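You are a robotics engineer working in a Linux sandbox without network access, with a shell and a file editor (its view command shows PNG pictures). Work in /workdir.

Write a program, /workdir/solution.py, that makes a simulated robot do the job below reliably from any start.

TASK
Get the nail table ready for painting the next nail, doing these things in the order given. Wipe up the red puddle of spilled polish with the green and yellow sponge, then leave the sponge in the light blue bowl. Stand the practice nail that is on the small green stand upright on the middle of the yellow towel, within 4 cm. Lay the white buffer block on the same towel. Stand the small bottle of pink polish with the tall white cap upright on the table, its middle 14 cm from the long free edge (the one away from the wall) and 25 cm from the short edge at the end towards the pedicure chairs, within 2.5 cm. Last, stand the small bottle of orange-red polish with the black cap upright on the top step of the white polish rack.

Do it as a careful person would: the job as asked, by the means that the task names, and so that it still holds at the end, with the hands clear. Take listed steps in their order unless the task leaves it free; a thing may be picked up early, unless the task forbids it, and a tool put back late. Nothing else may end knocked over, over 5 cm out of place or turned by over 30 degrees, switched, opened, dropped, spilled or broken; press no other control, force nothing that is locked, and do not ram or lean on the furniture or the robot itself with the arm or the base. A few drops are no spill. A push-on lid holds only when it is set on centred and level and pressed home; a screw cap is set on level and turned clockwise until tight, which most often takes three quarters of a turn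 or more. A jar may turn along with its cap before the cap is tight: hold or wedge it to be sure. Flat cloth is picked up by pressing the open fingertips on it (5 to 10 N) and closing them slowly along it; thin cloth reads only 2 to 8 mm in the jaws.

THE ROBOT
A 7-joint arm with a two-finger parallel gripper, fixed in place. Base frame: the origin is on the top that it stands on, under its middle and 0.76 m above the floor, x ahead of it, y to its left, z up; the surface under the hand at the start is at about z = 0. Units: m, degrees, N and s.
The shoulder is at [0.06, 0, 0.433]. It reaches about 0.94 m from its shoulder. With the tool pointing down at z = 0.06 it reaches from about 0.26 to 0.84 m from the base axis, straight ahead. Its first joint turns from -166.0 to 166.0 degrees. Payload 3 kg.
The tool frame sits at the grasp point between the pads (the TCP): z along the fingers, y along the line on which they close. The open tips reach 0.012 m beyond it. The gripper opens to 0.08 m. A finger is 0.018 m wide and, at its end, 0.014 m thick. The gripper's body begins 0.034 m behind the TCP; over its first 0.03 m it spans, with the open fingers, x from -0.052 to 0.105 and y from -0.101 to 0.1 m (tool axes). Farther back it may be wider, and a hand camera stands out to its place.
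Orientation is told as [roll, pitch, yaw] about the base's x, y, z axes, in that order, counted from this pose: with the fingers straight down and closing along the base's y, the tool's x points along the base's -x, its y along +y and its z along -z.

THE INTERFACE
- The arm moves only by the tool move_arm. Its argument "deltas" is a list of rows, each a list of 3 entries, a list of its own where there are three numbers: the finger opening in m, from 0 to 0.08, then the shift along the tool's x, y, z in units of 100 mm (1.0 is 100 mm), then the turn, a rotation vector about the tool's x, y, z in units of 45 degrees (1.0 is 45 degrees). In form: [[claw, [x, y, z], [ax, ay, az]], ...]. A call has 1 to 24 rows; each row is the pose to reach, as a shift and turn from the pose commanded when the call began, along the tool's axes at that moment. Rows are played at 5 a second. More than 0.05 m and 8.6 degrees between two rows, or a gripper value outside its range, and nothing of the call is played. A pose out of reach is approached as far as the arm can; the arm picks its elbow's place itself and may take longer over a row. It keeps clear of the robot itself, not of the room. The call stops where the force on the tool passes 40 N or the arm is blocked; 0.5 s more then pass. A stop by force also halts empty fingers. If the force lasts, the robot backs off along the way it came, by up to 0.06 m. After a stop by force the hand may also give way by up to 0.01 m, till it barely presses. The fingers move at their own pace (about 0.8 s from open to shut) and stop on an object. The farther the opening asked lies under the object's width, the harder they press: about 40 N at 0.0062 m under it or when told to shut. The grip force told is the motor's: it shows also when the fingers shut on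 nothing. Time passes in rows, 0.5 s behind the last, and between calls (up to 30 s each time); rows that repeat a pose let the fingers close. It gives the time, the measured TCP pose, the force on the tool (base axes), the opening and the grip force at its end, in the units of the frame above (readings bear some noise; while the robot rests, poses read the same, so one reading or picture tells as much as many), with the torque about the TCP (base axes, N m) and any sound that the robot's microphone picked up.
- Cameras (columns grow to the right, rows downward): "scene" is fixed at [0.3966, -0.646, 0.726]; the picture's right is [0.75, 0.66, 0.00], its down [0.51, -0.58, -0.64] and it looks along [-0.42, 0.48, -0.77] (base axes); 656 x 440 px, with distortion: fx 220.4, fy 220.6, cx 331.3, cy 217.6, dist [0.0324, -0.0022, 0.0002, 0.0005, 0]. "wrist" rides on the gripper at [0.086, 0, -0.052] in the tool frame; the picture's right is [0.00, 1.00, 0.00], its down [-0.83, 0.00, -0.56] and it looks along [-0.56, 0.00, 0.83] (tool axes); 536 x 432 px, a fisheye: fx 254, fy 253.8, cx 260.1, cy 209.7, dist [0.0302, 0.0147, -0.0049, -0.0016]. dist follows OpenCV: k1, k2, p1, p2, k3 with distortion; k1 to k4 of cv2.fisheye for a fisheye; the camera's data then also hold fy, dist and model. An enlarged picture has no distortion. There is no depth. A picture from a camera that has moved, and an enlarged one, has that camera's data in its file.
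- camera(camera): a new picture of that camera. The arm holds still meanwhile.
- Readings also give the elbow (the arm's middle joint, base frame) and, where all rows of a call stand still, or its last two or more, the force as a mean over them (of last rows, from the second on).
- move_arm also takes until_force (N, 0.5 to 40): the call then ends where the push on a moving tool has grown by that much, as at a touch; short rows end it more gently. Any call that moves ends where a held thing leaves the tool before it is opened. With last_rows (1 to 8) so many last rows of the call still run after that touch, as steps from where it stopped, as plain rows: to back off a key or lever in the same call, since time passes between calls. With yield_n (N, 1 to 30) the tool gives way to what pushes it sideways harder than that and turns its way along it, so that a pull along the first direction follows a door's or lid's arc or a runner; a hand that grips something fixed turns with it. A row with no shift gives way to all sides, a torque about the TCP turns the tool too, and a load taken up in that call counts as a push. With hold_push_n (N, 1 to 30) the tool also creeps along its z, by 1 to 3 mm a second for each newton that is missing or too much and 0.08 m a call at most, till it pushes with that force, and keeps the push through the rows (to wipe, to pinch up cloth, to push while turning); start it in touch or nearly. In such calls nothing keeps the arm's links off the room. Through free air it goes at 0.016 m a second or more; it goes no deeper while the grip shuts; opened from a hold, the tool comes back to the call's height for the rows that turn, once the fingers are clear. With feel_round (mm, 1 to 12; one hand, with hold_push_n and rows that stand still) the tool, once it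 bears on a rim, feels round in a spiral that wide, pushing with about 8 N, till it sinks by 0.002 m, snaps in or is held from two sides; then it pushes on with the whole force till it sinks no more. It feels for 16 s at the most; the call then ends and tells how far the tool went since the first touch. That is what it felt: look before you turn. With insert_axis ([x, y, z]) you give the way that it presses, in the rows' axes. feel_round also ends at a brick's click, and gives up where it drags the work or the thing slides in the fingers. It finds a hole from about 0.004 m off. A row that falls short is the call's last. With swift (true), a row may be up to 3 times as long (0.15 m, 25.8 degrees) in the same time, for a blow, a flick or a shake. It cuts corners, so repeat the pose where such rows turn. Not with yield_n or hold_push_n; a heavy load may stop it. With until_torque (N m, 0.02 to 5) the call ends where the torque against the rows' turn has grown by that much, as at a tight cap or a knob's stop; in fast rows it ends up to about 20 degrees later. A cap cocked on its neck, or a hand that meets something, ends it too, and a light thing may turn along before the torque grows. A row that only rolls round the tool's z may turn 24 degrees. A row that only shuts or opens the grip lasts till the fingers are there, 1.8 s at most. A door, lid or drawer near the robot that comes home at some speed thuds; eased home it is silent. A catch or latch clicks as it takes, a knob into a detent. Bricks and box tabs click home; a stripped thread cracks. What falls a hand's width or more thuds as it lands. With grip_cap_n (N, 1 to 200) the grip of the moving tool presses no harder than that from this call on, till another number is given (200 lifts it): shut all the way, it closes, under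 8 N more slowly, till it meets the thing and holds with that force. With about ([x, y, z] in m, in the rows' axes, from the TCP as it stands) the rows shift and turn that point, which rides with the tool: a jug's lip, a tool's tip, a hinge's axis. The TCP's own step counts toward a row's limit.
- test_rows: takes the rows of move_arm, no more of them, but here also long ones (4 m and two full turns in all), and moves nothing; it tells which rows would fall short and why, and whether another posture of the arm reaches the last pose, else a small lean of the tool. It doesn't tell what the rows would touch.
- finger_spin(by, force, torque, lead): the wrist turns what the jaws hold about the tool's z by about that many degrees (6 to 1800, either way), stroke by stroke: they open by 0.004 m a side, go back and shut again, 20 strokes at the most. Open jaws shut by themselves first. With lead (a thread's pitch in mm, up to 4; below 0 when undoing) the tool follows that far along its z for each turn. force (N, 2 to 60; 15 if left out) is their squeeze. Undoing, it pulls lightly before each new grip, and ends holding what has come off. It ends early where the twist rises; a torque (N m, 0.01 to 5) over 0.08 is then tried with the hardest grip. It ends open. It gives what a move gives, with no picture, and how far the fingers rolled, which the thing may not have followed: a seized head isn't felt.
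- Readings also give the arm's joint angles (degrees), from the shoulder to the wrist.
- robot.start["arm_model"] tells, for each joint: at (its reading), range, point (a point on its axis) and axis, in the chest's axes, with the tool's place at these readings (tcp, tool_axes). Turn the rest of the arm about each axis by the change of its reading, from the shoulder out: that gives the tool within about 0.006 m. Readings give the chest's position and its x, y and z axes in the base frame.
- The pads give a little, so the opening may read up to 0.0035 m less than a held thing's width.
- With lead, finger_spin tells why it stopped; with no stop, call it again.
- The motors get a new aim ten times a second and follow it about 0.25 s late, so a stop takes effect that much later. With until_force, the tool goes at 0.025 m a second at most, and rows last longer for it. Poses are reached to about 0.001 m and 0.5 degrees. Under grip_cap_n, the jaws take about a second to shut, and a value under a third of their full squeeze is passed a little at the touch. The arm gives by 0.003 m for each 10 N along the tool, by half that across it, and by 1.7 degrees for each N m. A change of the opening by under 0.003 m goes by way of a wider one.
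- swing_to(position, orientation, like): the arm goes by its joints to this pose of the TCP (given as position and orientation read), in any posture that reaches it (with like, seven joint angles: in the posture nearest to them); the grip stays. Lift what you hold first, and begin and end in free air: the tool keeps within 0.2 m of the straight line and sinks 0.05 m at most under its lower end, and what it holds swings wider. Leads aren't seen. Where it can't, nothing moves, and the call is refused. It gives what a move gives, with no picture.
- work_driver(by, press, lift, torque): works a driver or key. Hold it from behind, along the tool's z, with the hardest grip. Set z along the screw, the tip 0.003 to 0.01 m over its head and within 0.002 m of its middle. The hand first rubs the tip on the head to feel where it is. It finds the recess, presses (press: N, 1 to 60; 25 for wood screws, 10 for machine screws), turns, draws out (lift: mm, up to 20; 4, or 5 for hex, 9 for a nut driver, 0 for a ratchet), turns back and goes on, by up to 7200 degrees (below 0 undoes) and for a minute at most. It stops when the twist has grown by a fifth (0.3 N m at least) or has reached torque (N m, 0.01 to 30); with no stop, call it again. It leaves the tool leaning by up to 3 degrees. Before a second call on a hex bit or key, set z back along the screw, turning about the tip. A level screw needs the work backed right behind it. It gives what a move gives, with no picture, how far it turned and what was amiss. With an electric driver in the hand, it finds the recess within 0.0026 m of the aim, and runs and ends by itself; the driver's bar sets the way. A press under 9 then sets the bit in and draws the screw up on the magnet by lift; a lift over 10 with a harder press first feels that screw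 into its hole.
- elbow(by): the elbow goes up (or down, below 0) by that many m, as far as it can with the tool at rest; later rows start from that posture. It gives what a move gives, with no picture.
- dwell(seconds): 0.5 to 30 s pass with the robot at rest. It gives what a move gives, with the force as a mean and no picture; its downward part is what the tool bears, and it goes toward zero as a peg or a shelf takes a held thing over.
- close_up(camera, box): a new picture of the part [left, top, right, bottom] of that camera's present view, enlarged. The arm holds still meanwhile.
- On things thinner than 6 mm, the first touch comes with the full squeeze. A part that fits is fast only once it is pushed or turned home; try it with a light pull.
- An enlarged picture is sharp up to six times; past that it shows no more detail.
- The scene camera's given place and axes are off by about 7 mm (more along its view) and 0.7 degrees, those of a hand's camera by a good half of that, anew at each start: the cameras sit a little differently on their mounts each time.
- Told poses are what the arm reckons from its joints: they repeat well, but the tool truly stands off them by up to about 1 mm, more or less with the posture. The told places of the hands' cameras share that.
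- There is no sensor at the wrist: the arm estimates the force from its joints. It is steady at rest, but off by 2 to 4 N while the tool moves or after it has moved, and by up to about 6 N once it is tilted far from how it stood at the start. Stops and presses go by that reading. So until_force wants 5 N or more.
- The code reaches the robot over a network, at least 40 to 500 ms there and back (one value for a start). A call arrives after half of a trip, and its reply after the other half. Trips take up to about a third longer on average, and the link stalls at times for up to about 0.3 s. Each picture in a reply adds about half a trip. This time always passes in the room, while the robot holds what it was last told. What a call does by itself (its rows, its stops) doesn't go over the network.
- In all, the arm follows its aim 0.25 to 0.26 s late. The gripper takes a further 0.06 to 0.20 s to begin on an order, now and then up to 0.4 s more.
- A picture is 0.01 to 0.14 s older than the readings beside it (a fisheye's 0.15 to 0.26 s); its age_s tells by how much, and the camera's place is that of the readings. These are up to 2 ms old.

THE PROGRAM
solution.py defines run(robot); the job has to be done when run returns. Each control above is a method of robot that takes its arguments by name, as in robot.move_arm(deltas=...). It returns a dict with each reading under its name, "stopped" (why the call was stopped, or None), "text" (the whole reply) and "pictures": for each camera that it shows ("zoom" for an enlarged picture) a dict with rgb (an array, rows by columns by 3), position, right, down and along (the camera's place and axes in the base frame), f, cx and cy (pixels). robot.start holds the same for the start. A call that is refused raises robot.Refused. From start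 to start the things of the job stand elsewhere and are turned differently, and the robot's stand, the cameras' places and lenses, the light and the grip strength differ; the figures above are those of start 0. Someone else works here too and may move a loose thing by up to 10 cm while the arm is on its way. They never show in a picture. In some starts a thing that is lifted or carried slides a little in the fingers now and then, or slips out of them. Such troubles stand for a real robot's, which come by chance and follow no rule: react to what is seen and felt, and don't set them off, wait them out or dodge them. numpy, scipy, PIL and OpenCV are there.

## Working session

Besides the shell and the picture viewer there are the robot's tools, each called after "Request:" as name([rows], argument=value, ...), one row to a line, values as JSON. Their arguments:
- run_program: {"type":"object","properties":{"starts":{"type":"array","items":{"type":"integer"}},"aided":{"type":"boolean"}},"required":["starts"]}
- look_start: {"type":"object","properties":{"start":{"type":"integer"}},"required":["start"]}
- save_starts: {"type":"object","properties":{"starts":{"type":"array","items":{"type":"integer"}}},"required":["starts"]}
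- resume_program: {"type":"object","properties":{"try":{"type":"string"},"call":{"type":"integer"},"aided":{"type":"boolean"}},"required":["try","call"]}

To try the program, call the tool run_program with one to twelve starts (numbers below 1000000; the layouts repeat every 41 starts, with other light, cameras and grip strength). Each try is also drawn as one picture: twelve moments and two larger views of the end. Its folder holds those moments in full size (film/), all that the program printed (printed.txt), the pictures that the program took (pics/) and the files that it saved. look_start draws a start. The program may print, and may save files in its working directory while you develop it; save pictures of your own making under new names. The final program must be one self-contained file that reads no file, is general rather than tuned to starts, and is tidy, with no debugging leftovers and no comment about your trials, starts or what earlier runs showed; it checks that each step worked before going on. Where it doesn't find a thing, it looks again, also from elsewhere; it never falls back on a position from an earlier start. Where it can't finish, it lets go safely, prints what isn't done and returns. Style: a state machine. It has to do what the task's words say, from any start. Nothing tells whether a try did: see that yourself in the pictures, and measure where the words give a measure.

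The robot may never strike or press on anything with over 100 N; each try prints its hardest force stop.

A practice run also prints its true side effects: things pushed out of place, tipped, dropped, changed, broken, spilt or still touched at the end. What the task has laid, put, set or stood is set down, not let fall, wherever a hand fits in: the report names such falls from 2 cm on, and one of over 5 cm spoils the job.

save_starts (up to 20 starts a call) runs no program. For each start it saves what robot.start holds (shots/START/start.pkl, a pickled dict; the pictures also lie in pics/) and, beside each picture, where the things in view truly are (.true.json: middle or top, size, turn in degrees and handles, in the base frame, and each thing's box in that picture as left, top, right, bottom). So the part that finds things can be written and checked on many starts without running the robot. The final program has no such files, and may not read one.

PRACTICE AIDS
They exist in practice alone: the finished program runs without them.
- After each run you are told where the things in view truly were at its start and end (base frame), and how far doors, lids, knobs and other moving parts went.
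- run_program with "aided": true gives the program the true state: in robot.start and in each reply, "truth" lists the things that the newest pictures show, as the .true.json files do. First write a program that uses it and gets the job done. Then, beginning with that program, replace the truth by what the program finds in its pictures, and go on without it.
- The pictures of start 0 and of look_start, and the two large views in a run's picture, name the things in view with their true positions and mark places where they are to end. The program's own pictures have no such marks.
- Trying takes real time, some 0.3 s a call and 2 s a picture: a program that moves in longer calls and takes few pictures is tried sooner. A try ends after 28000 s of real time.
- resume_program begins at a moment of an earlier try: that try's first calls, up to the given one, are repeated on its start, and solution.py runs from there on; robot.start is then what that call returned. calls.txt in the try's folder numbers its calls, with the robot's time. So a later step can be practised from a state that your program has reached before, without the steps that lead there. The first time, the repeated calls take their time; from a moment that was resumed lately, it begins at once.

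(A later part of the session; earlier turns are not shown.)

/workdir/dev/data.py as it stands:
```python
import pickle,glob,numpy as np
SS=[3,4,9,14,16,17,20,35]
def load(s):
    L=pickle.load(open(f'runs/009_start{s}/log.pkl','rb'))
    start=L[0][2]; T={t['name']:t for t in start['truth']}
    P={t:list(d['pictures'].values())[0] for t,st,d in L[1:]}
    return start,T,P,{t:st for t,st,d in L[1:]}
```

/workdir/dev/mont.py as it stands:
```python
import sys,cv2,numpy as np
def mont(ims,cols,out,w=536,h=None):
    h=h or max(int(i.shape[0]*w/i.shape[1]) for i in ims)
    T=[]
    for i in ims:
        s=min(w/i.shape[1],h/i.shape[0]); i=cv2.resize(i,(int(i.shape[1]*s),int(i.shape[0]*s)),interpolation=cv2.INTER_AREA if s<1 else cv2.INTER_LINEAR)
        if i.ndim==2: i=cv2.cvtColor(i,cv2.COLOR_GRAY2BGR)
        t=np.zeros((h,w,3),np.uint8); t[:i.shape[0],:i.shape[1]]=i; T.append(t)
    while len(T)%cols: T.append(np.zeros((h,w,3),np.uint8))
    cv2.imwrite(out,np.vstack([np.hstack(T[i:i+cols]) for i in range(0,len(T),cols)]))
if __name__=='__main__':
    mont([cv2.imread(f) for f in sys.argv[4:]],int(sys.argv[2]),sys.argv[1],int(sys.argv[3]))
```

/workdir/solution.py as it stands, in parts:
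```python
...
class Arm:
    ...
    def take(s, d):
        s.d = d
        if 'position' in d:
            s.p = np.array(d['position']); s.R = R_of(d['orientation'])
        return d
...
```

```bash
cd /workdir; mkdir -p src
cat > src/a_head.py <<'E'
"""Gets the nail table ready for painting the next nail.

The hand camera surveys the table, is calibrated on the paint spots of its top, and gives a height map of what
stands there. Things are found by fitting coloured models to the pictures. Grips, set-down poses and paths are
planned against the height map. A state machine (class Job) takes the steps in order and checks each of them.

Units are metres, newtons and radians unless a name or a comment says degrees.
"""
import itertools
import time
from dataclasses import dataclass

import cv2
import numpy as np
from scipy import ndimage
from scipy.optimize import least_squares, minimize
from scipy.spatial import cKDTree
from scipy.spatial.transform import Rotation

UP = np.array([0.0, 0.0, 1.0])
TOOL_DOWN = np.diag([-1.0, 1.0, -1.0])
OPEN = 0.08


class Trouble(Exception):
    """A step did not go as planned."""


# ---------------------------------------------------------------------------------------------------- geometry

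def turn(axes, *angles):
    """The rotation by these angles about the named fixed axes."""
    return Rotation.from_euler(axes, angles if len(angles) > 1 else angles[0]).as_matrix()


def tool_axes(yaw, tilt):
    """The tool's axes, fingers down and closing level. A positive tilt raises the side with the camera."""
    return turn('yz', tilt, yaw) @ TOOL_DOWN


def unit(vector):
    return vector / np.linalg.norm(vector, axis=-1, keepdims=True)


def wrap(angle):
    return (angle + np.pi) % (2 * np.pi) - np.pi


@dataclass
class Pose:
    """A place and axes in the base frame, or in whatever frame the pose is relative to."""
    p: np.ndarray
    R: np.ndarray

    def __matmul__(self, other):
        return Pose(self.p + self.R @ other.p, self.R @ other.R)

    def inverse(self):
        return Pose(-self.R.T @ self.p, self.R.T)

    def apply(self, points):
        return np.asarray(points) @ self.R.T + self.p

    def local(self, points):
        return (np.asarray(points) - self.p) @ self.R

    def shifted(self, shift):
        return Pose(self.p + shift, self.R)

    def angle_to(self, other):
        return Rotation.from_matrix(self.R.T @ other.R).magnitude()

    @property
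    def yaw(self):
        return np.arctan2(self.R[1, 0], self.R[0, 0])


def level_pose(x, y, z=0.0, yaw=0.0):
    return Pose(np.array([x, y, z], float), turn('z', yaw))


def box_corners(low, high):
    return np.array(list(itertools.product(*zip(low, high))), float)


def box_surface(low, high, spacing):
    ticks = [np.linspace(a, b, int(np.ceil((b - a) / spacing)) + 1) for a, b in zip(low, high)]
    points = np.stack(np.meshgrid(*ticks), -1).reshape(-1, 3)
    return points[(np.isclose(points, low) | np.isclose(points, high)).any(1)]


def box_distance(points, low, high):
    beyond = np.maximum(np.subtract(low, points), np.subtract(points, high))
    return np.linalg.norm(np.maximum(beyond, 0), axis=-1) + np.minimum(beyond.max(-1), 0)


def rings(*sections):
    """Points on a body of revolution with these (radius, height) sections."""
    angles = np.linspace(0, 2 * np.pi, 20, endpoint=False)
    return np.vstack([np.c_[r * np.cos(angles), r * np.sin(angles), np.full(20, z)] for r, z in sections])


def slab(length, width, bottom, top, corner=0.001):
    """Points on an upright box with rounded corners."""
    points = rings((corner, bottom), (corner, top))
    points[:, :2] += np.sign(points[:, :2] + 1e-9) * [length / 2 - corner, width / 2 - corner]
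    return points


# ------------------------------------------------------------------------------------- shapes of robot and things

HAND_BOXES = (((-0.019, -0.101, -0.050), (0.019, 0.101, -0.034)),       # body, in the tool frame
              ((-0.026, -0.103, -0.080), (0.026, 0.103, -0.050)),
              ((-0.032, -0.103, -0.125), (0.032, 0.103, -0.080)),
              ((-0.053, -0.018, -0.085), (-0.026, 0.018, -0.046)),      # box on its back
              ((-0.036, -0.090, -0.155), (0.036, 0.0, -0.125)))         # handle on the wrist
CAMERA_BOXES = (((0.074, -0.015, -0.085), (0.108, 0.015, -0.046)),
                ((0.030, -0.008, -0.095), (0.076, 0.008, -0.070)))
PLATE = ((-0.2, -0.125, 0.075), (0.14, 0.215, 0.1))                     # the robot's stand, in the base frame
COLUMNS = (((0.05, 0.0), 0.085), ((-0.03, 0.0), 0.1), ((-0.15, 0.165), 0.04))   # on the plate: middle, radius
FOOT_RADIUS = 0.11                                                      # under the plate


def finger_boxes(gap):
    right = (((-0.009, gap / 2, -0.008), (0.009, gap / 2 + 0.014, 0.012)),
             ((-0.010, gap / 2 + 0.004, -0.018), (0.010, gap / 2 + 0.020, -0.008)),
             ((-0.011, gap / 2 + 0.004, -0.034), (0.011, gap / 2 + 0.027, -0.018)))
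    return right + tuple(((a[0], -b[1], a[2]), (b[0], -a[1], b[2])) for a, b in right)


@dataclass(frozen=True, eq=False)
class Thing:
    """A thing's shape in its own frame (z up from its foot): convex parts, each with the colour class it shows."""
    name: str
    parts: tuple
    is_round: bool = False

    @property
    def points(self):
        return np.vstack([points for _, points in self.parts])


def polish_bottle(name, polish, cap):
    return Thing(name, ((None, rings((0.016, 0.0), (0.016, 0.034))),
                        (polish, rings((0.0145, 0.003), (0.0145, 0.026))),
                        (cap, rings((0.0105, 0.040), (0.0105, 0.050), (0.0085, 0.076)))), True)


SPONGE = Thing('sponge', (('yellow', slab(0.092, 0.063, 0.0, 0.024, 0.008)),
                          ('green', slab(0.092, 0.063, 0.024, 0.031, 0.008))))
BOWL = Thing('bowl', (('blue', rings((0.035, 0.0), (0.057, 0.022), (0.069, 0.056))),), True)
NAIL = Thing('practice nail', (('green', rings((0.019, 0.0), (0.019, 0.006))),
                               ('red or green', rings((0.004, 0.006), (0.007, 0.024)))), True)
BUFFER = Thing('buffer block', (('white', slab(0.09, 0.025, 0.0, 0.025)),))
PINK = polish_bottle('pink polish', 'pink', 'white')
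CORAL = polish_bottle('orange-red polish', 'orange', 'black')
RACK = Thing('polish rack', (('white', box_corners((-0.095, -0.16, 0.0), (0.036, 0.16, 0.011))),
                             ('white', box_corners((-0.095, -0.16, 0.0), (-0.091, 0.16, 0.025))),
                             ('white', box_corners((-0.030, -0.16, 0.0), (0.032, 0.16, 0.061))),
                             ('white', box_corners((0.032, -0.16, 0.0), (0.036, 0.16, 0.09)))))
TOP_STEP = 0.061
BOTTLE_HEIGHT = 0.076
TOWEL_TOP = 0.005

E
cat > src/b_view.py <<'E'

# ---------------------------------------------------------------------------------------------------- pictures

def within(value, low, high):
    return (value > low) & (value < high)


# Colour classes by redness a, yellowness b and brightness v: logarithms, counted from the bare table top.
COLOURS = {
    'table': lambda a, b, v: within(a, -0.035, 0.045) & within(b, -0.045, 0.075) & (v > -1.0),
    'white': lambda a, b, v: within(a, -0.068, 0.02) & within(b, -0.165, -0.058) & (v > -0.85),
    'wall': lambda a, b, v: within(a, -0.135, -0.072) & within(b, -0.25, -0.14) & (v > -0.9),
    'floor': lambda a, b, v: within(a, 0.11, 0.25) & within(b, 0.1, 0.32) & (v > -1.0),
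    'yellow': lambda a, b, v: within(a, -0.02, 0.2) & (b > 0.17) & (b > 2 * a) & (v > -1.2),
    'green': lambda a, b, v: (a < -0.2) & within(b, -0.17, 0.25) & (v < -0.25),
    'blue': lambda a, b, v: within(a, -0.3, -0.115) & within(b, -0.32, -0.12) & (v > -0.8),
    'pink': lambda a, b, v: (a > 0.24) & within(b, -0.2, 0.03),
    'orange': lambda a, b, v: within(a, 0.28, 0.8) & (b > 0.38 * a) & (v > -1.3),
    'red': lambda a, b, v: (a > 0.5) & within(b, 0.1 * a, 0.55 * a),
    'red or green': lambda a, b, v: (a > 0.3) | (a < -0.2),
    'reddish': lambda a, b, v: a > 0.14,
    'black': lambda a, b, v: (abs(a) < 0.2) & (v < -0.85),
}


def log_colours(rgb):
    r, g, b = np.log(cv2.GaussianBlur(rgb.astype(np.float32), (0, 0), 0.8) + 4).transpose(2, 0, 1)
    return r - g, (r + g) / 2 - b, (r + g + b) / 3


class Lens:
    """The hand camera: its fisheye, how it sits off its told place, and the table's tint as it shows it."""
    RIM = 1.08

    def __init__(self, picture):
        self.f = np.array([picture['f'], picture.get('fy', picture['f'])])
        self.centre = np.array([picture['cx'], picture['cy']])
        self.dist = np.r_[picture['dist'][::-1], 1.0]
        self.shape = picture['rgb'].shape[:2]
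        self.rays = self.to_rays(np.dstack(np.meshgrid(np.arange(self.shape[1]), np.arange(self.shape[0]))))
        self.error = np.zeros(6)
        self.tint = None

    def to_rays(self, pixels):
        flat = (pixels - self.centre) / self.f
        radius = np.linalg.norm(flat, axis=-1, keepdims=True) + 1e-9
        angle = radius
        for _ in range(6):
            angle = radius / np.polyval(self.dist, angle ** 2)
        return np.concatenate([flat / radius * np.sin(angle), np.cos(angle)], -1)

    def to_pixels(self, points):
        radius = np.hypot(points[..., 0], points[..., 1]) + 1e-9
        angle = np.minimum(np.arctan2(radius, points[..., 2]), 1.4)
        return points[..., :2] * (angle * np.polyval(self.dist, angle ** 2) / radius)[..., None] * self.f + self.centre

    def correction(self, error=None):
        error = self.error if error is None else error
        return Pose(error[:3], Rotation.from_rotvec(error[3:]).as_matrix())

    def calibrate(self, views):
        """Finds the mounting error that makes the views agree on where the table's paint spots are."""
        spots = [view.spot_rays() for view in views]

        def on_table(error):
            cameras = [view.told @ self.correction(error) for view in views]
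            return [meet_level(camera.p, rays @ camera.R.T, 0.0)[:, :2] for camera, rays in zip(cameras, spots)]

        def misfit(error, matches):
            places = on_table(error)
            gaps = [(places[i][a] - places[j][b]).ravel() for i, j, a, b in matches]
            return np.concatenate(gaps + [error * [0.15, 0.15, 0.1, 0.08, 0.08, 0.08]])

        for tolerance in (0.016, 0.008, 0.004, 0.003):
            places, matches = on_table(self.error), []
            for i, j in itertools.combinations(range(len(views)), 2):
                if len(places[i]) and len(places[j]):
                    gap, nearest = cKDTree(places[j]).query(places[i])
                    matches.append((i, j, gap < tolerance, nearest[gap < tolerance]))
            self.error = least_squares(misfit, self.error, args=(matches,), loss='cauchy', f_scale=tolerance / 4).x

    def find_tint(self, views):
        """The table's tint is the commonest one among the bright things seen ahead of the robot."""
        tints = []
        for view in views:
            ground = view.ground()
            near = view.valid & (np.hypot(ground[..., 0], ground[..., 1]) < 0.55) & (ground[..., 0] > 0)
            near &= view.v > np.median(view.v[near]) - 0.3
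            tints.append(np.c_[view.a[near], view.b[near]])
        tints = np.vstack(tints)
        counts, a, b = np.histogram2d(*tints.T, np.arange(-0.5, 0.7, 0.01))
        i, j = np.unravel_index(ndimage.gaussian_filter(counts, 1.5).argmax(), counts.shape)
        self.tint = np.median(tints[(abs(tints - [a[i], b[j]]) < 0.04).all(1)], axis=0)


def meet_level(origin, rays, height):
    """Where rays meet a level plane; those that don't point down end far away."""
    return origin + rays * ((height - origin[2]) / np.minimum(rays[..., 2:], -0.02))


class View:
    """One picture of the hand camera."""

    def __init__(self, picture, lens, tool, gap):
        self.lens, self.tool = lens, tool
        axes = np.array([picture['right'], picture['down'], picture['along']]).T
        self.told = Pose(np.array(picture['position'], float), Rotation.from_matrix(axes).as_matrix())
        self.green = np.ascontiguousarray(picture['rgb'][..., 1])
        self.a, self.b, self.v = log_colours(picture['rgb'])
        self.valid = (lens.rays[..., 2] > np.cos(Lens.RIM)) & ~self.own_hand(gap)
        self.exposure = None
        self.masks = {}

    @property
    def camera(self):
        return self.told @ self.lens.correction()

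    def own_hand(self, gap):
        """The pixels that show the robot's own hand."""
        camera = self.tool.inverse() @ self.camera
        rays = self.lens.rays[::2, ::2] @ camera.R.T + 1e-9
        hidden = np.zeros(rays.shape[:2], bool)
        for low, high in finger_boxes(gap) + HAND_BOXES[:3]:
            near, far = (np.subtract(low, 0.003) - camera.p) / rays, (np.add(high, 0.003) - camera.p) / rays
            hidden |= np.minimum(near, far).max(-1).clip(0) < np.maximum(near, far).min(-1)
        return cv2.resize(hidden.astype(np.uint8), self.lens.shape[::-1], interpolation=cv2.INTER_NEAREST) > 0

    def project(self, points):
        return self.lens.to_pixels(self.camera.local(points))

    def ground(self, height=0.0):
        """For each pixel, where it meets the level plane at this height."""
        camera = self.camera
        return meet_level(camera.p, self.lens.rays @ camera.R.T, height)

    def sample(self, image, points):
        """The image's values where these points show; zero outside the picture."""
        pixels = np.rint(self.project(points)).astype(np.int32) + 1
        padded = np.pad(image, 1)
        return padded[pixels[..., 1].clip(0, padded.shape[0] - 1), pixels[..., 0].clip(0, padded.shape[1] - 1)]

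    def mask(self, colour):
        if colour not in self.masks:
            a, b = self.a - self.lens.tint[0], self.b - self.lens.tint[1]
            if self.exposure is None:
                plain = self.valid & (abs(a - 0.03) < 0.08) & within(b, -0.14, 0.4)
                self.exposure = np.percentile(self.v[plain if plain.any() else self.valid], 60)
            self.masks[colour] = COLOURS[colour](a, b, self.v - self.exposure) & self.valid
        return self.masks[colour]

    def blobs(self, colour, least=12):
        """The connected patches of a colour, each as its pixels' rows and columns."""
        mask = cv2.morphologyEx(self.mask(colour).astype(np.uint8), cv2.MORPH_OPEN, np.ones((2, 2), np.uint8))
        labels, _ = ndimage.label(mask)
        return [patch for patch in ndimage.value_indices(labels, ignore_value=0).values() if len(patch[0]) >= least]

    def spot_rays(self):
        """Rays, in the camera's axes, to small dark spots on a plain ground."""
        sharp = cv2.GaussianBlur(self.green.astype(np.float32), (0, 0), 0.8)
        depth = np.log(cv2.medianBlur(self.green, 13) + 5.0) - np.log(sharp + 5)
        _, _, stats, _ = cv2.connectedComponentsWithStats((depth > 0.09).astype(np.uint8))
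        valid, spots = np.pad(self.valid, 4), []
        for x, y, width, height, area in stats[1:]:
            if area < 3 or max(width, height) > 14 or not valid[y:y + height + 8, x:x + width + 8].all():
                continue
            patch = depth[y - 4:y + height + 4, x - 4:x + width + 4]
            if abs(np.r_[patch[0], patch[-1], patch[:, 0], patch[:, -1]]).max() < 0.07:
                row, column = ndimage.center_of_mass(np.maximum(patch - 0.3 * patch.max(), 0))
                spots.append((x - 4 + column, y - 4 + row))
        return self.lens.to_rays(np.reshape(spots, (-1, 2)))


# ---------------------------------------------------------------------------------------------- finding things

class Outline:
    """Compares a thing's drawn parts with the colours of one view, in a window round a first guess."""

    def __init__(self, view, thing, guess, slack=0.02):
        self.thing, self.lens, self.camera = thing, view.lens, view.camera
        points = guess.apply(thing.points)
        pixels = view.project(points)
        margin = 4 + slack * self.lens.f[0] / np.linalg.norm(points.mean(0) - self.camera.p)
        size = np.array(self.lens.shape[::-1])
        self.origin = (pixels.min(0) - margin).clip(0, size - 2).astype(int)
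        end = (pixels.max(0) + margin).clip(self.origin + 2, size).astype(int)
        window = np.s_[self.origin[1]:end[1], self.origin[0]:end[0]]
        self.in_sight = view.sample(view.valid, points).mean()
        self.valid = view.valid[window]
        self.seen = {colour: view.mask(colour)[window] for colour, _ in thing.parts if colour}
        self.gain = {colour: cv2.GaussianBlur((2.0 * seen - 1) * self.valid, (0, 0), 1.0)
                     for colour, seen in self.seen.items()}
        self.area = sum(cover.sum() for cover in self.draw(guess).values()) + 1.0

    def draw(self, pose):
        """How much of each pixel each colour covers; later parts hide earlier ones."""
        in_camera = self.camera.inverse() @ pose
        covers = {colour: np.zeros(self.valid.shape, np.uint8) for colour in self.seen}
        for colour, points in self.thing.parts:
            if colour:
                pixels = self.lens.to_pixels(in_camera.apply(points)) - self.origin
                hull = cv2.convexHull(np.rint(pixels * 16).astype(np.int32))
                for other, cover in covers.items():
                    cv2.fillConvexPoly(cover, hull, 255 * (other == colour), cv2.LINE_AA, 4)
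        return {colour: cover / 255 for colour, cover in covers.items()}

    def fitness(self, pose):
        return sum((cover * self.gain[colour]).sum() for colour, cover in self.draw(pose).items()) / self.area

    def likeness(self, pose):
        """The overlap, from 0 to 1, of the drawn parts with their colours, marked down for colour round them."""
        both = either = 0
        for colour, cover in self.draw(pose).items():
            drawn = (cover > 0.5) & self.valid
            reach = 3 + 2 * int(0.15 * np.sqrt(drawn.sum()))
            near = cv2.dilate(drawn.astype(np.uint8), np.ones((reach, reach), np.uint8)) > 0
            both += (drawn & self.seen[colour]).sum()
            either += (drawn | (near & self.seen[colour])).sum()
        return both / (either + 1)


def best_pose(outlines, pose_of, steps):
    """The pose, of those that pose_of makes from some numbers near zero, that fits the outlines best."""
    def misfit(x):
        pose = pose_of(x * steps)
        return -sum(outline.fitness(pose) for outline in outlines)

    x = np.zeros(len(steps))
    for size in (1.0, 0.4):
        simplex = x + size * np.vstack([np.zeros(len(steps)), np.eye(len(steps))])
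        x = minimize(misfit, x, method='Nelder-Mead',
                     options={'initial_simplex': simplex, 'xatol': 0.04, 'fatol': 1.0, 'maxfev': 40 * len(steps)}).x
    return pose_of(x * steps)


def refine(thing, guess, views):
    """Slides and turns a guess on its level till it fits the views. Gives the pose and its likeness."""
    outlines = [o for o in (Outline(view, thing, guess) for view in views) if o.in_sight > 0.6]
    if not outlines:
        return guess, 0.0
    outlines = sorted(outlines, key=lambda o: -o.likeness(guess))[:3]
    if thing.is_round and guess.R[2, 2] > 0.99:
        pose = best_pose(outlines, lambda x: guess.shifted(np.r_[x, 0]), np.array([0.004, 0.004]))
    else:
        pose = best_pose(outlines, lambda x: Pose(guess.p + np.r_[x[:2], 0], turn('z', x[2]) @ guess.R),
                         np.array([0.004, 0.004, 0.12]))
    return pose, np.mean([outline.likeness(pose) for outline in outlines])


def agreement(thing, pose, views):
    """The likeness in the better half of the views that have the pose in sight."""
    outlines = [o for o in (Outline(view, thing, pose, 0.01) for view in views) if o.in_sight > 0.6]
    scores = sorted((outline.likeness(pose) for outline in outlines), reverse=True)
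    return np.mean(scores[:len(scores) // 2 + 1]) if scores else 0.0


def guesses(thing, view, floor):
    """First guesses at a standing thing's pose: one for each patch of its main colour that is about its size."""
    colour, points = [part for part in thing.parts if part[0]][-1 if thing is SPONGE else 0]
    middle = points.mean(0)
    size = np.ptp(points, axis=0)
    ground = view.ground(floor + middle[2])[..., :2]
    for patch in view.blobs(colour):
        (x, y), sides, angle = cv2.minAreaRect(ground[patch].astype(np.float32))
        if 0.6 * size[0] < max(sides) < 1.3 * size[0] + 1.5 * size[2] and min(sides) > 0.35 * size[1]:
            yield level_pose(x, y, floor, np.radians(angle + 90 * (sides[1] > sides[0])))


def find(thing, views, allowed, floor=0.0):
    """The thing's best pose among the allowed places, and how well the views agree with it."""
    candidates = []
    for view in views:
        for guess in guesses(thing, view, floor):
            if allowed(guess.p) and all(np.linalg.norm(guess.p - other.p) > 0.004 for other in candidates):
                candidates.append(guess)
    candidates.sort(key=lambda guess: -agreement(thing, guess, views))
    poses = [refine(thing, guess, views)[0] for guess in candidates[:2]]
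    return max(((pose, agreement(thing, pose, views)) for pose in poses), key=lambda x: x[1], default=(None, 0.0))

E
cat > src/c_table.py <<'E'

# --------------------------------------------------------------------------------------------------- the table

def share_seen(views, colours, points):
    """For each point, the share of the views with it in sight that show one of these colours there."""
    hits = sum(view.sample(np.any([view.mask(c) for c in colours], 0), points).astype(float) for view in views)
    return hits / np.maximum(sum(view.sample(view.valid, points).astype(float) for view in views), 1)


def largest_patch(mask):
    labels, count = ndimage.label(mask)
    if not count:
        raise Trouble('nothing of the kind is in sight')
    return labels == 1 + np.bincount(labels.ravel())[1:].argmax()


def straight_edge(along, across):
    """Offset and slope of the line that most of these edge points lie on."""
    lines = [np.polyfit(along[[i, j]], across[[i, j]], 1)
             for i, j in itertools.combinations(range(0, len(along), 4), 2) if along[j] - along[i] > 0.1]
    if not lines:
        raise Trouble("the table's edge is not in sight")
    on_line = max((abs(np.polyval(line, along) - across) < 0.004 for line in lines), key=np.sum)
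    return np.polyfit(along[on_line], across[on_line], 1)[::-1]


def find_table(views):
    """The table's frame, depth and length.

    The frame's origin is the corner of the long free edge and the end by the pedicure chairs, which is the left
    end as one faces the wall. Its x points to the wall and its y to the left, so the table lies at y < 0.
    """
    ticks = np.arange(-1.3, 1.3, 0.01)
    grid = np.dstack(np.meshgrid(ticks, ticks, [0.0], indexing='ij'))
    top = largest_patch(ndimage.binary_opening(share_seen(views, ('table', 'yellow'), grid) > 0.6, iterations=2))
    (x, y), sides, angle = cv2.minAreaRect(grid[top][:, :2].astype(np.float32))
    depth, length = sorted(sides)
    yaw = np.radians(angle + 90 * (sides[0] > sides[1]))
    beyond = np.c_[np.full(50, depth / 2 + 0.06), np.linspace(-0.4, 0.4, 50) * length, np.zeros(50)]
    middle = max((level_pose(x, y, 0, yaw + half) for half in (0, np.pi)),
                 key=lambda pose: share_seen(views, ('wall',), pose.apply(beyond)).mean())
    frame = middle @ level_pose(-depth / 2, length / 2)

    def edge(along, place):
        """Scans outward for the step from table to no table; place(along, outward) gives table coordinates."""
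        outward = np.arange(-0.2, 0.08, 0.002)
        points = np.dstack(np.broadcast_arrays(*place(along[:, None], outward), 0.0))
        share = share_seen(views, ('table', 'yellow'), frame.apply(points))
        step = ndimage.correlate1d(share, np.r_[np.ones(10), -np.ones(10)] / 10, mode='nearest')
        clear = step.max(1) > 0.5
        return straight_edge(along[clear], outward[step.argmax(1)][clear] - 0.001)

    for _ in range(2):
        offset, slope = edge(np.arange(-length, 0, 0.01), lambda along, out: (-out, along))
        frame = frame @ level_pose(-offset, 0, 0, np.arctan(slope))
    offset, slope = edge(np.arange(0.02, depth - 0.1, 0.005), lambda along, out: (along, out))
    frame = frame @ level_pose(0, offset + slope * depth / 3)
    offset, slope = edge(np.arange(-length, 0, 0.01), lambda along, out: (depth + out, along))
    return frame, depth + offset - slope * length / 2, length

E
cat > dev/build.sh <<'E'
#!/bin/bash
# usage: build.sh [dbg]
cd /workdir; cat src/*.py > dev/sol.py
if [ "$1" = dbg ]; then cat dev/sol.py dev/rec.py > solution.py; elif [ "$1" = final ]; then cp dev/sol.py solution.py; fi
E
chmod +x dev/build.sh; dev/build.sh
cat > dev/t1.py <<'E'
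import sys; sys.path.insert(0,'dev')
from sol import *
from data import *
from mont import mont
def tool(st): return Pose(np.array(st['position']),turn('xyz',*np.radians(st['orientation']))@TOOL_DOWN)
NAMES={SPONGE:'sponge',BOWL:'soak bowl',NAIL:'practice nail on the green stand',BUFFER:'white buffer block',PINK:'pink polish',CORAL:'coral polish'}
def views(s):
    start,T,P,S=load(s); lens=Lens(start['pictures']['wrist'])
    V={t:View(P[t],lens,tool(S[t]),0.08) for t in P if t!='rackzoom'}
    return start,T,P,lens,V
def tyaw(t):
    if 'yaw' in t: return t['yaw']
    c=np.array(t['corners'])[:,:2]; e=np.roll(c,1,0)-c; e=e[np.linalg.norm(e,axis=1).argmax()]; return np.degrees(np.arctan2(e[1],e[0]))
if __name__=='__main__':
  np.set_printoptions(precision=1,suppress=True,linewidth=200)
  for s in SS:
    t0=time.time(); start,T,P,lens,V=views(s); A=list(V.values()); t1=time.time()
    lens.find_tint(A[:3]); lens.calibrate(A[:3]); e3=lens.error.copy(); t2=time.time()
    tab=T['nail table']; true=level_pose(*tab['top'],np.radians(tab['yaw']))@level_pose(-.375,.725)
    f,d,l=find_table(A[:3]); t3=time.time(); lens.calibrate(A[:7]); f2,d2,l2=find_table(A[:7])
    print(s,'cal',e3[:3]*1000,lens.error[:3]*1000,'tab',true.local(f.p)[:2]*1000,round(np.degrees(f.yaw-true.yaw),2),round(d,3),round(l,2),'|',true.local(f2.p)[:2]*1000,round(np.degrees(f2.yaw-true.yaw),2),round(d2,3),round(l2,2),'t',np.diff([t0,t1,t2,t3]))
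    o='   '; t0=time.time()
    for th,n in NAMES.items():
        pose,sc=find(th,A[:7],lambda p: 0<f2.local(p)[0]<d2 and -l2<f2.local(p)[1]<0)
        o+=f'{n[:6]} '+(f"{(pose.p[:2]-T[n]['centre'][:2])*1000}" + ('' if th.is_round else f'{(np.degrees(pose.yaw)-tyaw(T[n])+90)%180-90:.0f}d') if pose else 'None')+f' {sc:.2f}  '
    print(o,round(time.time()-t0,1))
E
python3 dev/t1.py
```

```text
3 cal [37.6 -3.8  3.6] [35.6 -1.9  1.6] tab [-125.3 -208.9] 10.12 0.606 1.43 | [-140.4  -67.8] 9.42 0.738 1.45 t [0.4 0.1 0.1]
   sponge [33.1 40. ]9d 0.65  soak b [57.9 -1.8] 0.67  practi [-11.5  60.9] 0.35  white  [-38.1  46.4]10d 0.70  pink p [  73.1 -547.2] 0.41  coral  [ 0.2 48.1] 0.43   0.7
4 cal [-2.4 -1.8  2.7] [-3.5 -4.8  5.4] tab [-1.6  4.1] 0.14 0.616 1.53 | [1.1 0.5] -0.0 0.612 1.46 t [0.4 0.1 0.1]
   sponge [ 0.9 -0.7]-0d 0.92  soak b [ 1.  -0.4] 0.95  practi [0.2 0.7] 0.57  white  [0.5 0. ]1d 0.85  pink p [-1.4  0.4] 0.65  coral  [-0.3 -0.3] 0.70   0.6
9 cal [-2.2 -0.9 -6.9] [-2.9 -2.  -6.5] tab [ -3.7 -45. ] 0.16 0.612 1.45 | [0.1 6.1] -0.08 0.745 1.46 t [0.4 0.1 0.1]
   sponge [-0.6  0.5]0d 0.88  soak b [-0.9  1.2] 0.86  practi [-0.5  1. ] 0.50  white  [0.5 0.5]-0d 0.84  pink p [-2.4  2.9] 0.62  coral  [-0.3  1.7] 0.59   0.6
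14 cal [ 3.3 -0.3  6.3] [2.9 2.2 1.3] tab [   3.1 -554.7] -0.21 0.606 1.02 | [   2. -553.] -0.15 0.612 1.05 t [0.4 0.1 0. ]
   sponge [-0.6  1.3]-0d 0.88  soak b [ 0.1 -2.9] 0.78  practi [1.9 1. ] 0.55  white  [0.1 1.8]0d 0.85  pink p [-0.6  1.5] 0.68  coral  [-0.3  2.1] 0.67   0.5
16 cal [-0.8  0.3  8.9] [-2.3  0.6  7.1] tab [-0.1 -0.8] 0.19 0.579 1.46 | [2.6 4.9] -0.09 0.579 1.46 t [0.4 0.1 0.1]
   sponge [0.8 1. ]-1d 0.91  soak b [0.6 1.3] 0.90  practi [1.2 1.1] 0.55  white  [ 440.3 -553.8]56d 0.53  pink p [0.3 0.3] 0.64  coral  [0.2 0.9] 0.69   0.6
17 cal [1.8 1.7 6.5] [3.4 1.1 5.7] tab [  10.2 -177.9] -0.59 0.61 1.43 | [ 2.3 -4. ] -0.01 0.611 1.46 t [0.4 0.1 0.1]
   sponge [ 0.4 -1.2]-0d 0.92  soak b [-0.1  0. ] 0.92  practi [-0.1  0.7] 0.56  white  [-1.7 -0. ]2d 0.73  pink p [ 0.3 -0.1] 0.59  coral  [1.9 0.6] 0.67   0.5
20 cal [1.9 1.1 0.8] [ 1.9  2.  -2.3] tab [ 5.2 74.1] -0.2 0.74 1.16 | [-1.3 -6. ] 0.36 0.595 1.44 t [0.4 0.1 0.1]
   sponge [ 1.1 -1.2]-0d 0.90  soak b [ 0.9 -1.9] 0.84  practi [ 0.9 -0.8] 0.54  white  [2.4 3. ]-1d 0.73  pink p [ 0.6 -1.2] 0.55  coral  [ 1.5 -0.3] 0.64   0.5
35 cal [  0.2 -21.5  36.8] [  2.9 -15.7  28.8] tab [ 24.6 -42.7] -0.99 0.555 1.33 | [ 14.9 -36.1] -0.15 0.566 1.34 t [0.4 0.1 0.1]
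   sponge [ 0.9 20.2]8d 0.57  soak b [ 2.2 22.7] 0.63  practi [-18.1   4.5] 0.34  white  [-21.6   9.8]2d 0.61  pink p [245.8 589.9] 0.34  coral  [-11.5  10.4] 0.39   0.6
```

```bash
cd /workdir; ls; ls dev src runs; cat dev/build.sh
```

```text
dev
pics
runs
shots
solution.py
src
start0
dev:
base.py
build.sh
c1.py
c2.py
data.py
e0.npy
geo.py
hand.py
m.png
m0.png
m1.png
m2.png
mont.py
showlog.py
sol.py
t1.py
tab.py
v0.py

runs:
002_start1
005_start0
006_start0
007_start0
008_start0
009_start14
009_start16
009_start17
009_start20
009_start3
009_start35
009_start4
009_start9

src:
a_head.py
b_view.py
c_table.py
#!/bin/bash
# usage: build.sh [dbg]
cd /workdir; cat src/*.py > dev/sol.py
if [ "$1" = dbg ]; then cat dev/sol.py dev/rec.py > solution.py; elif [ "$1" = final ]; then cp dev/sol.py solution.py; fi
```

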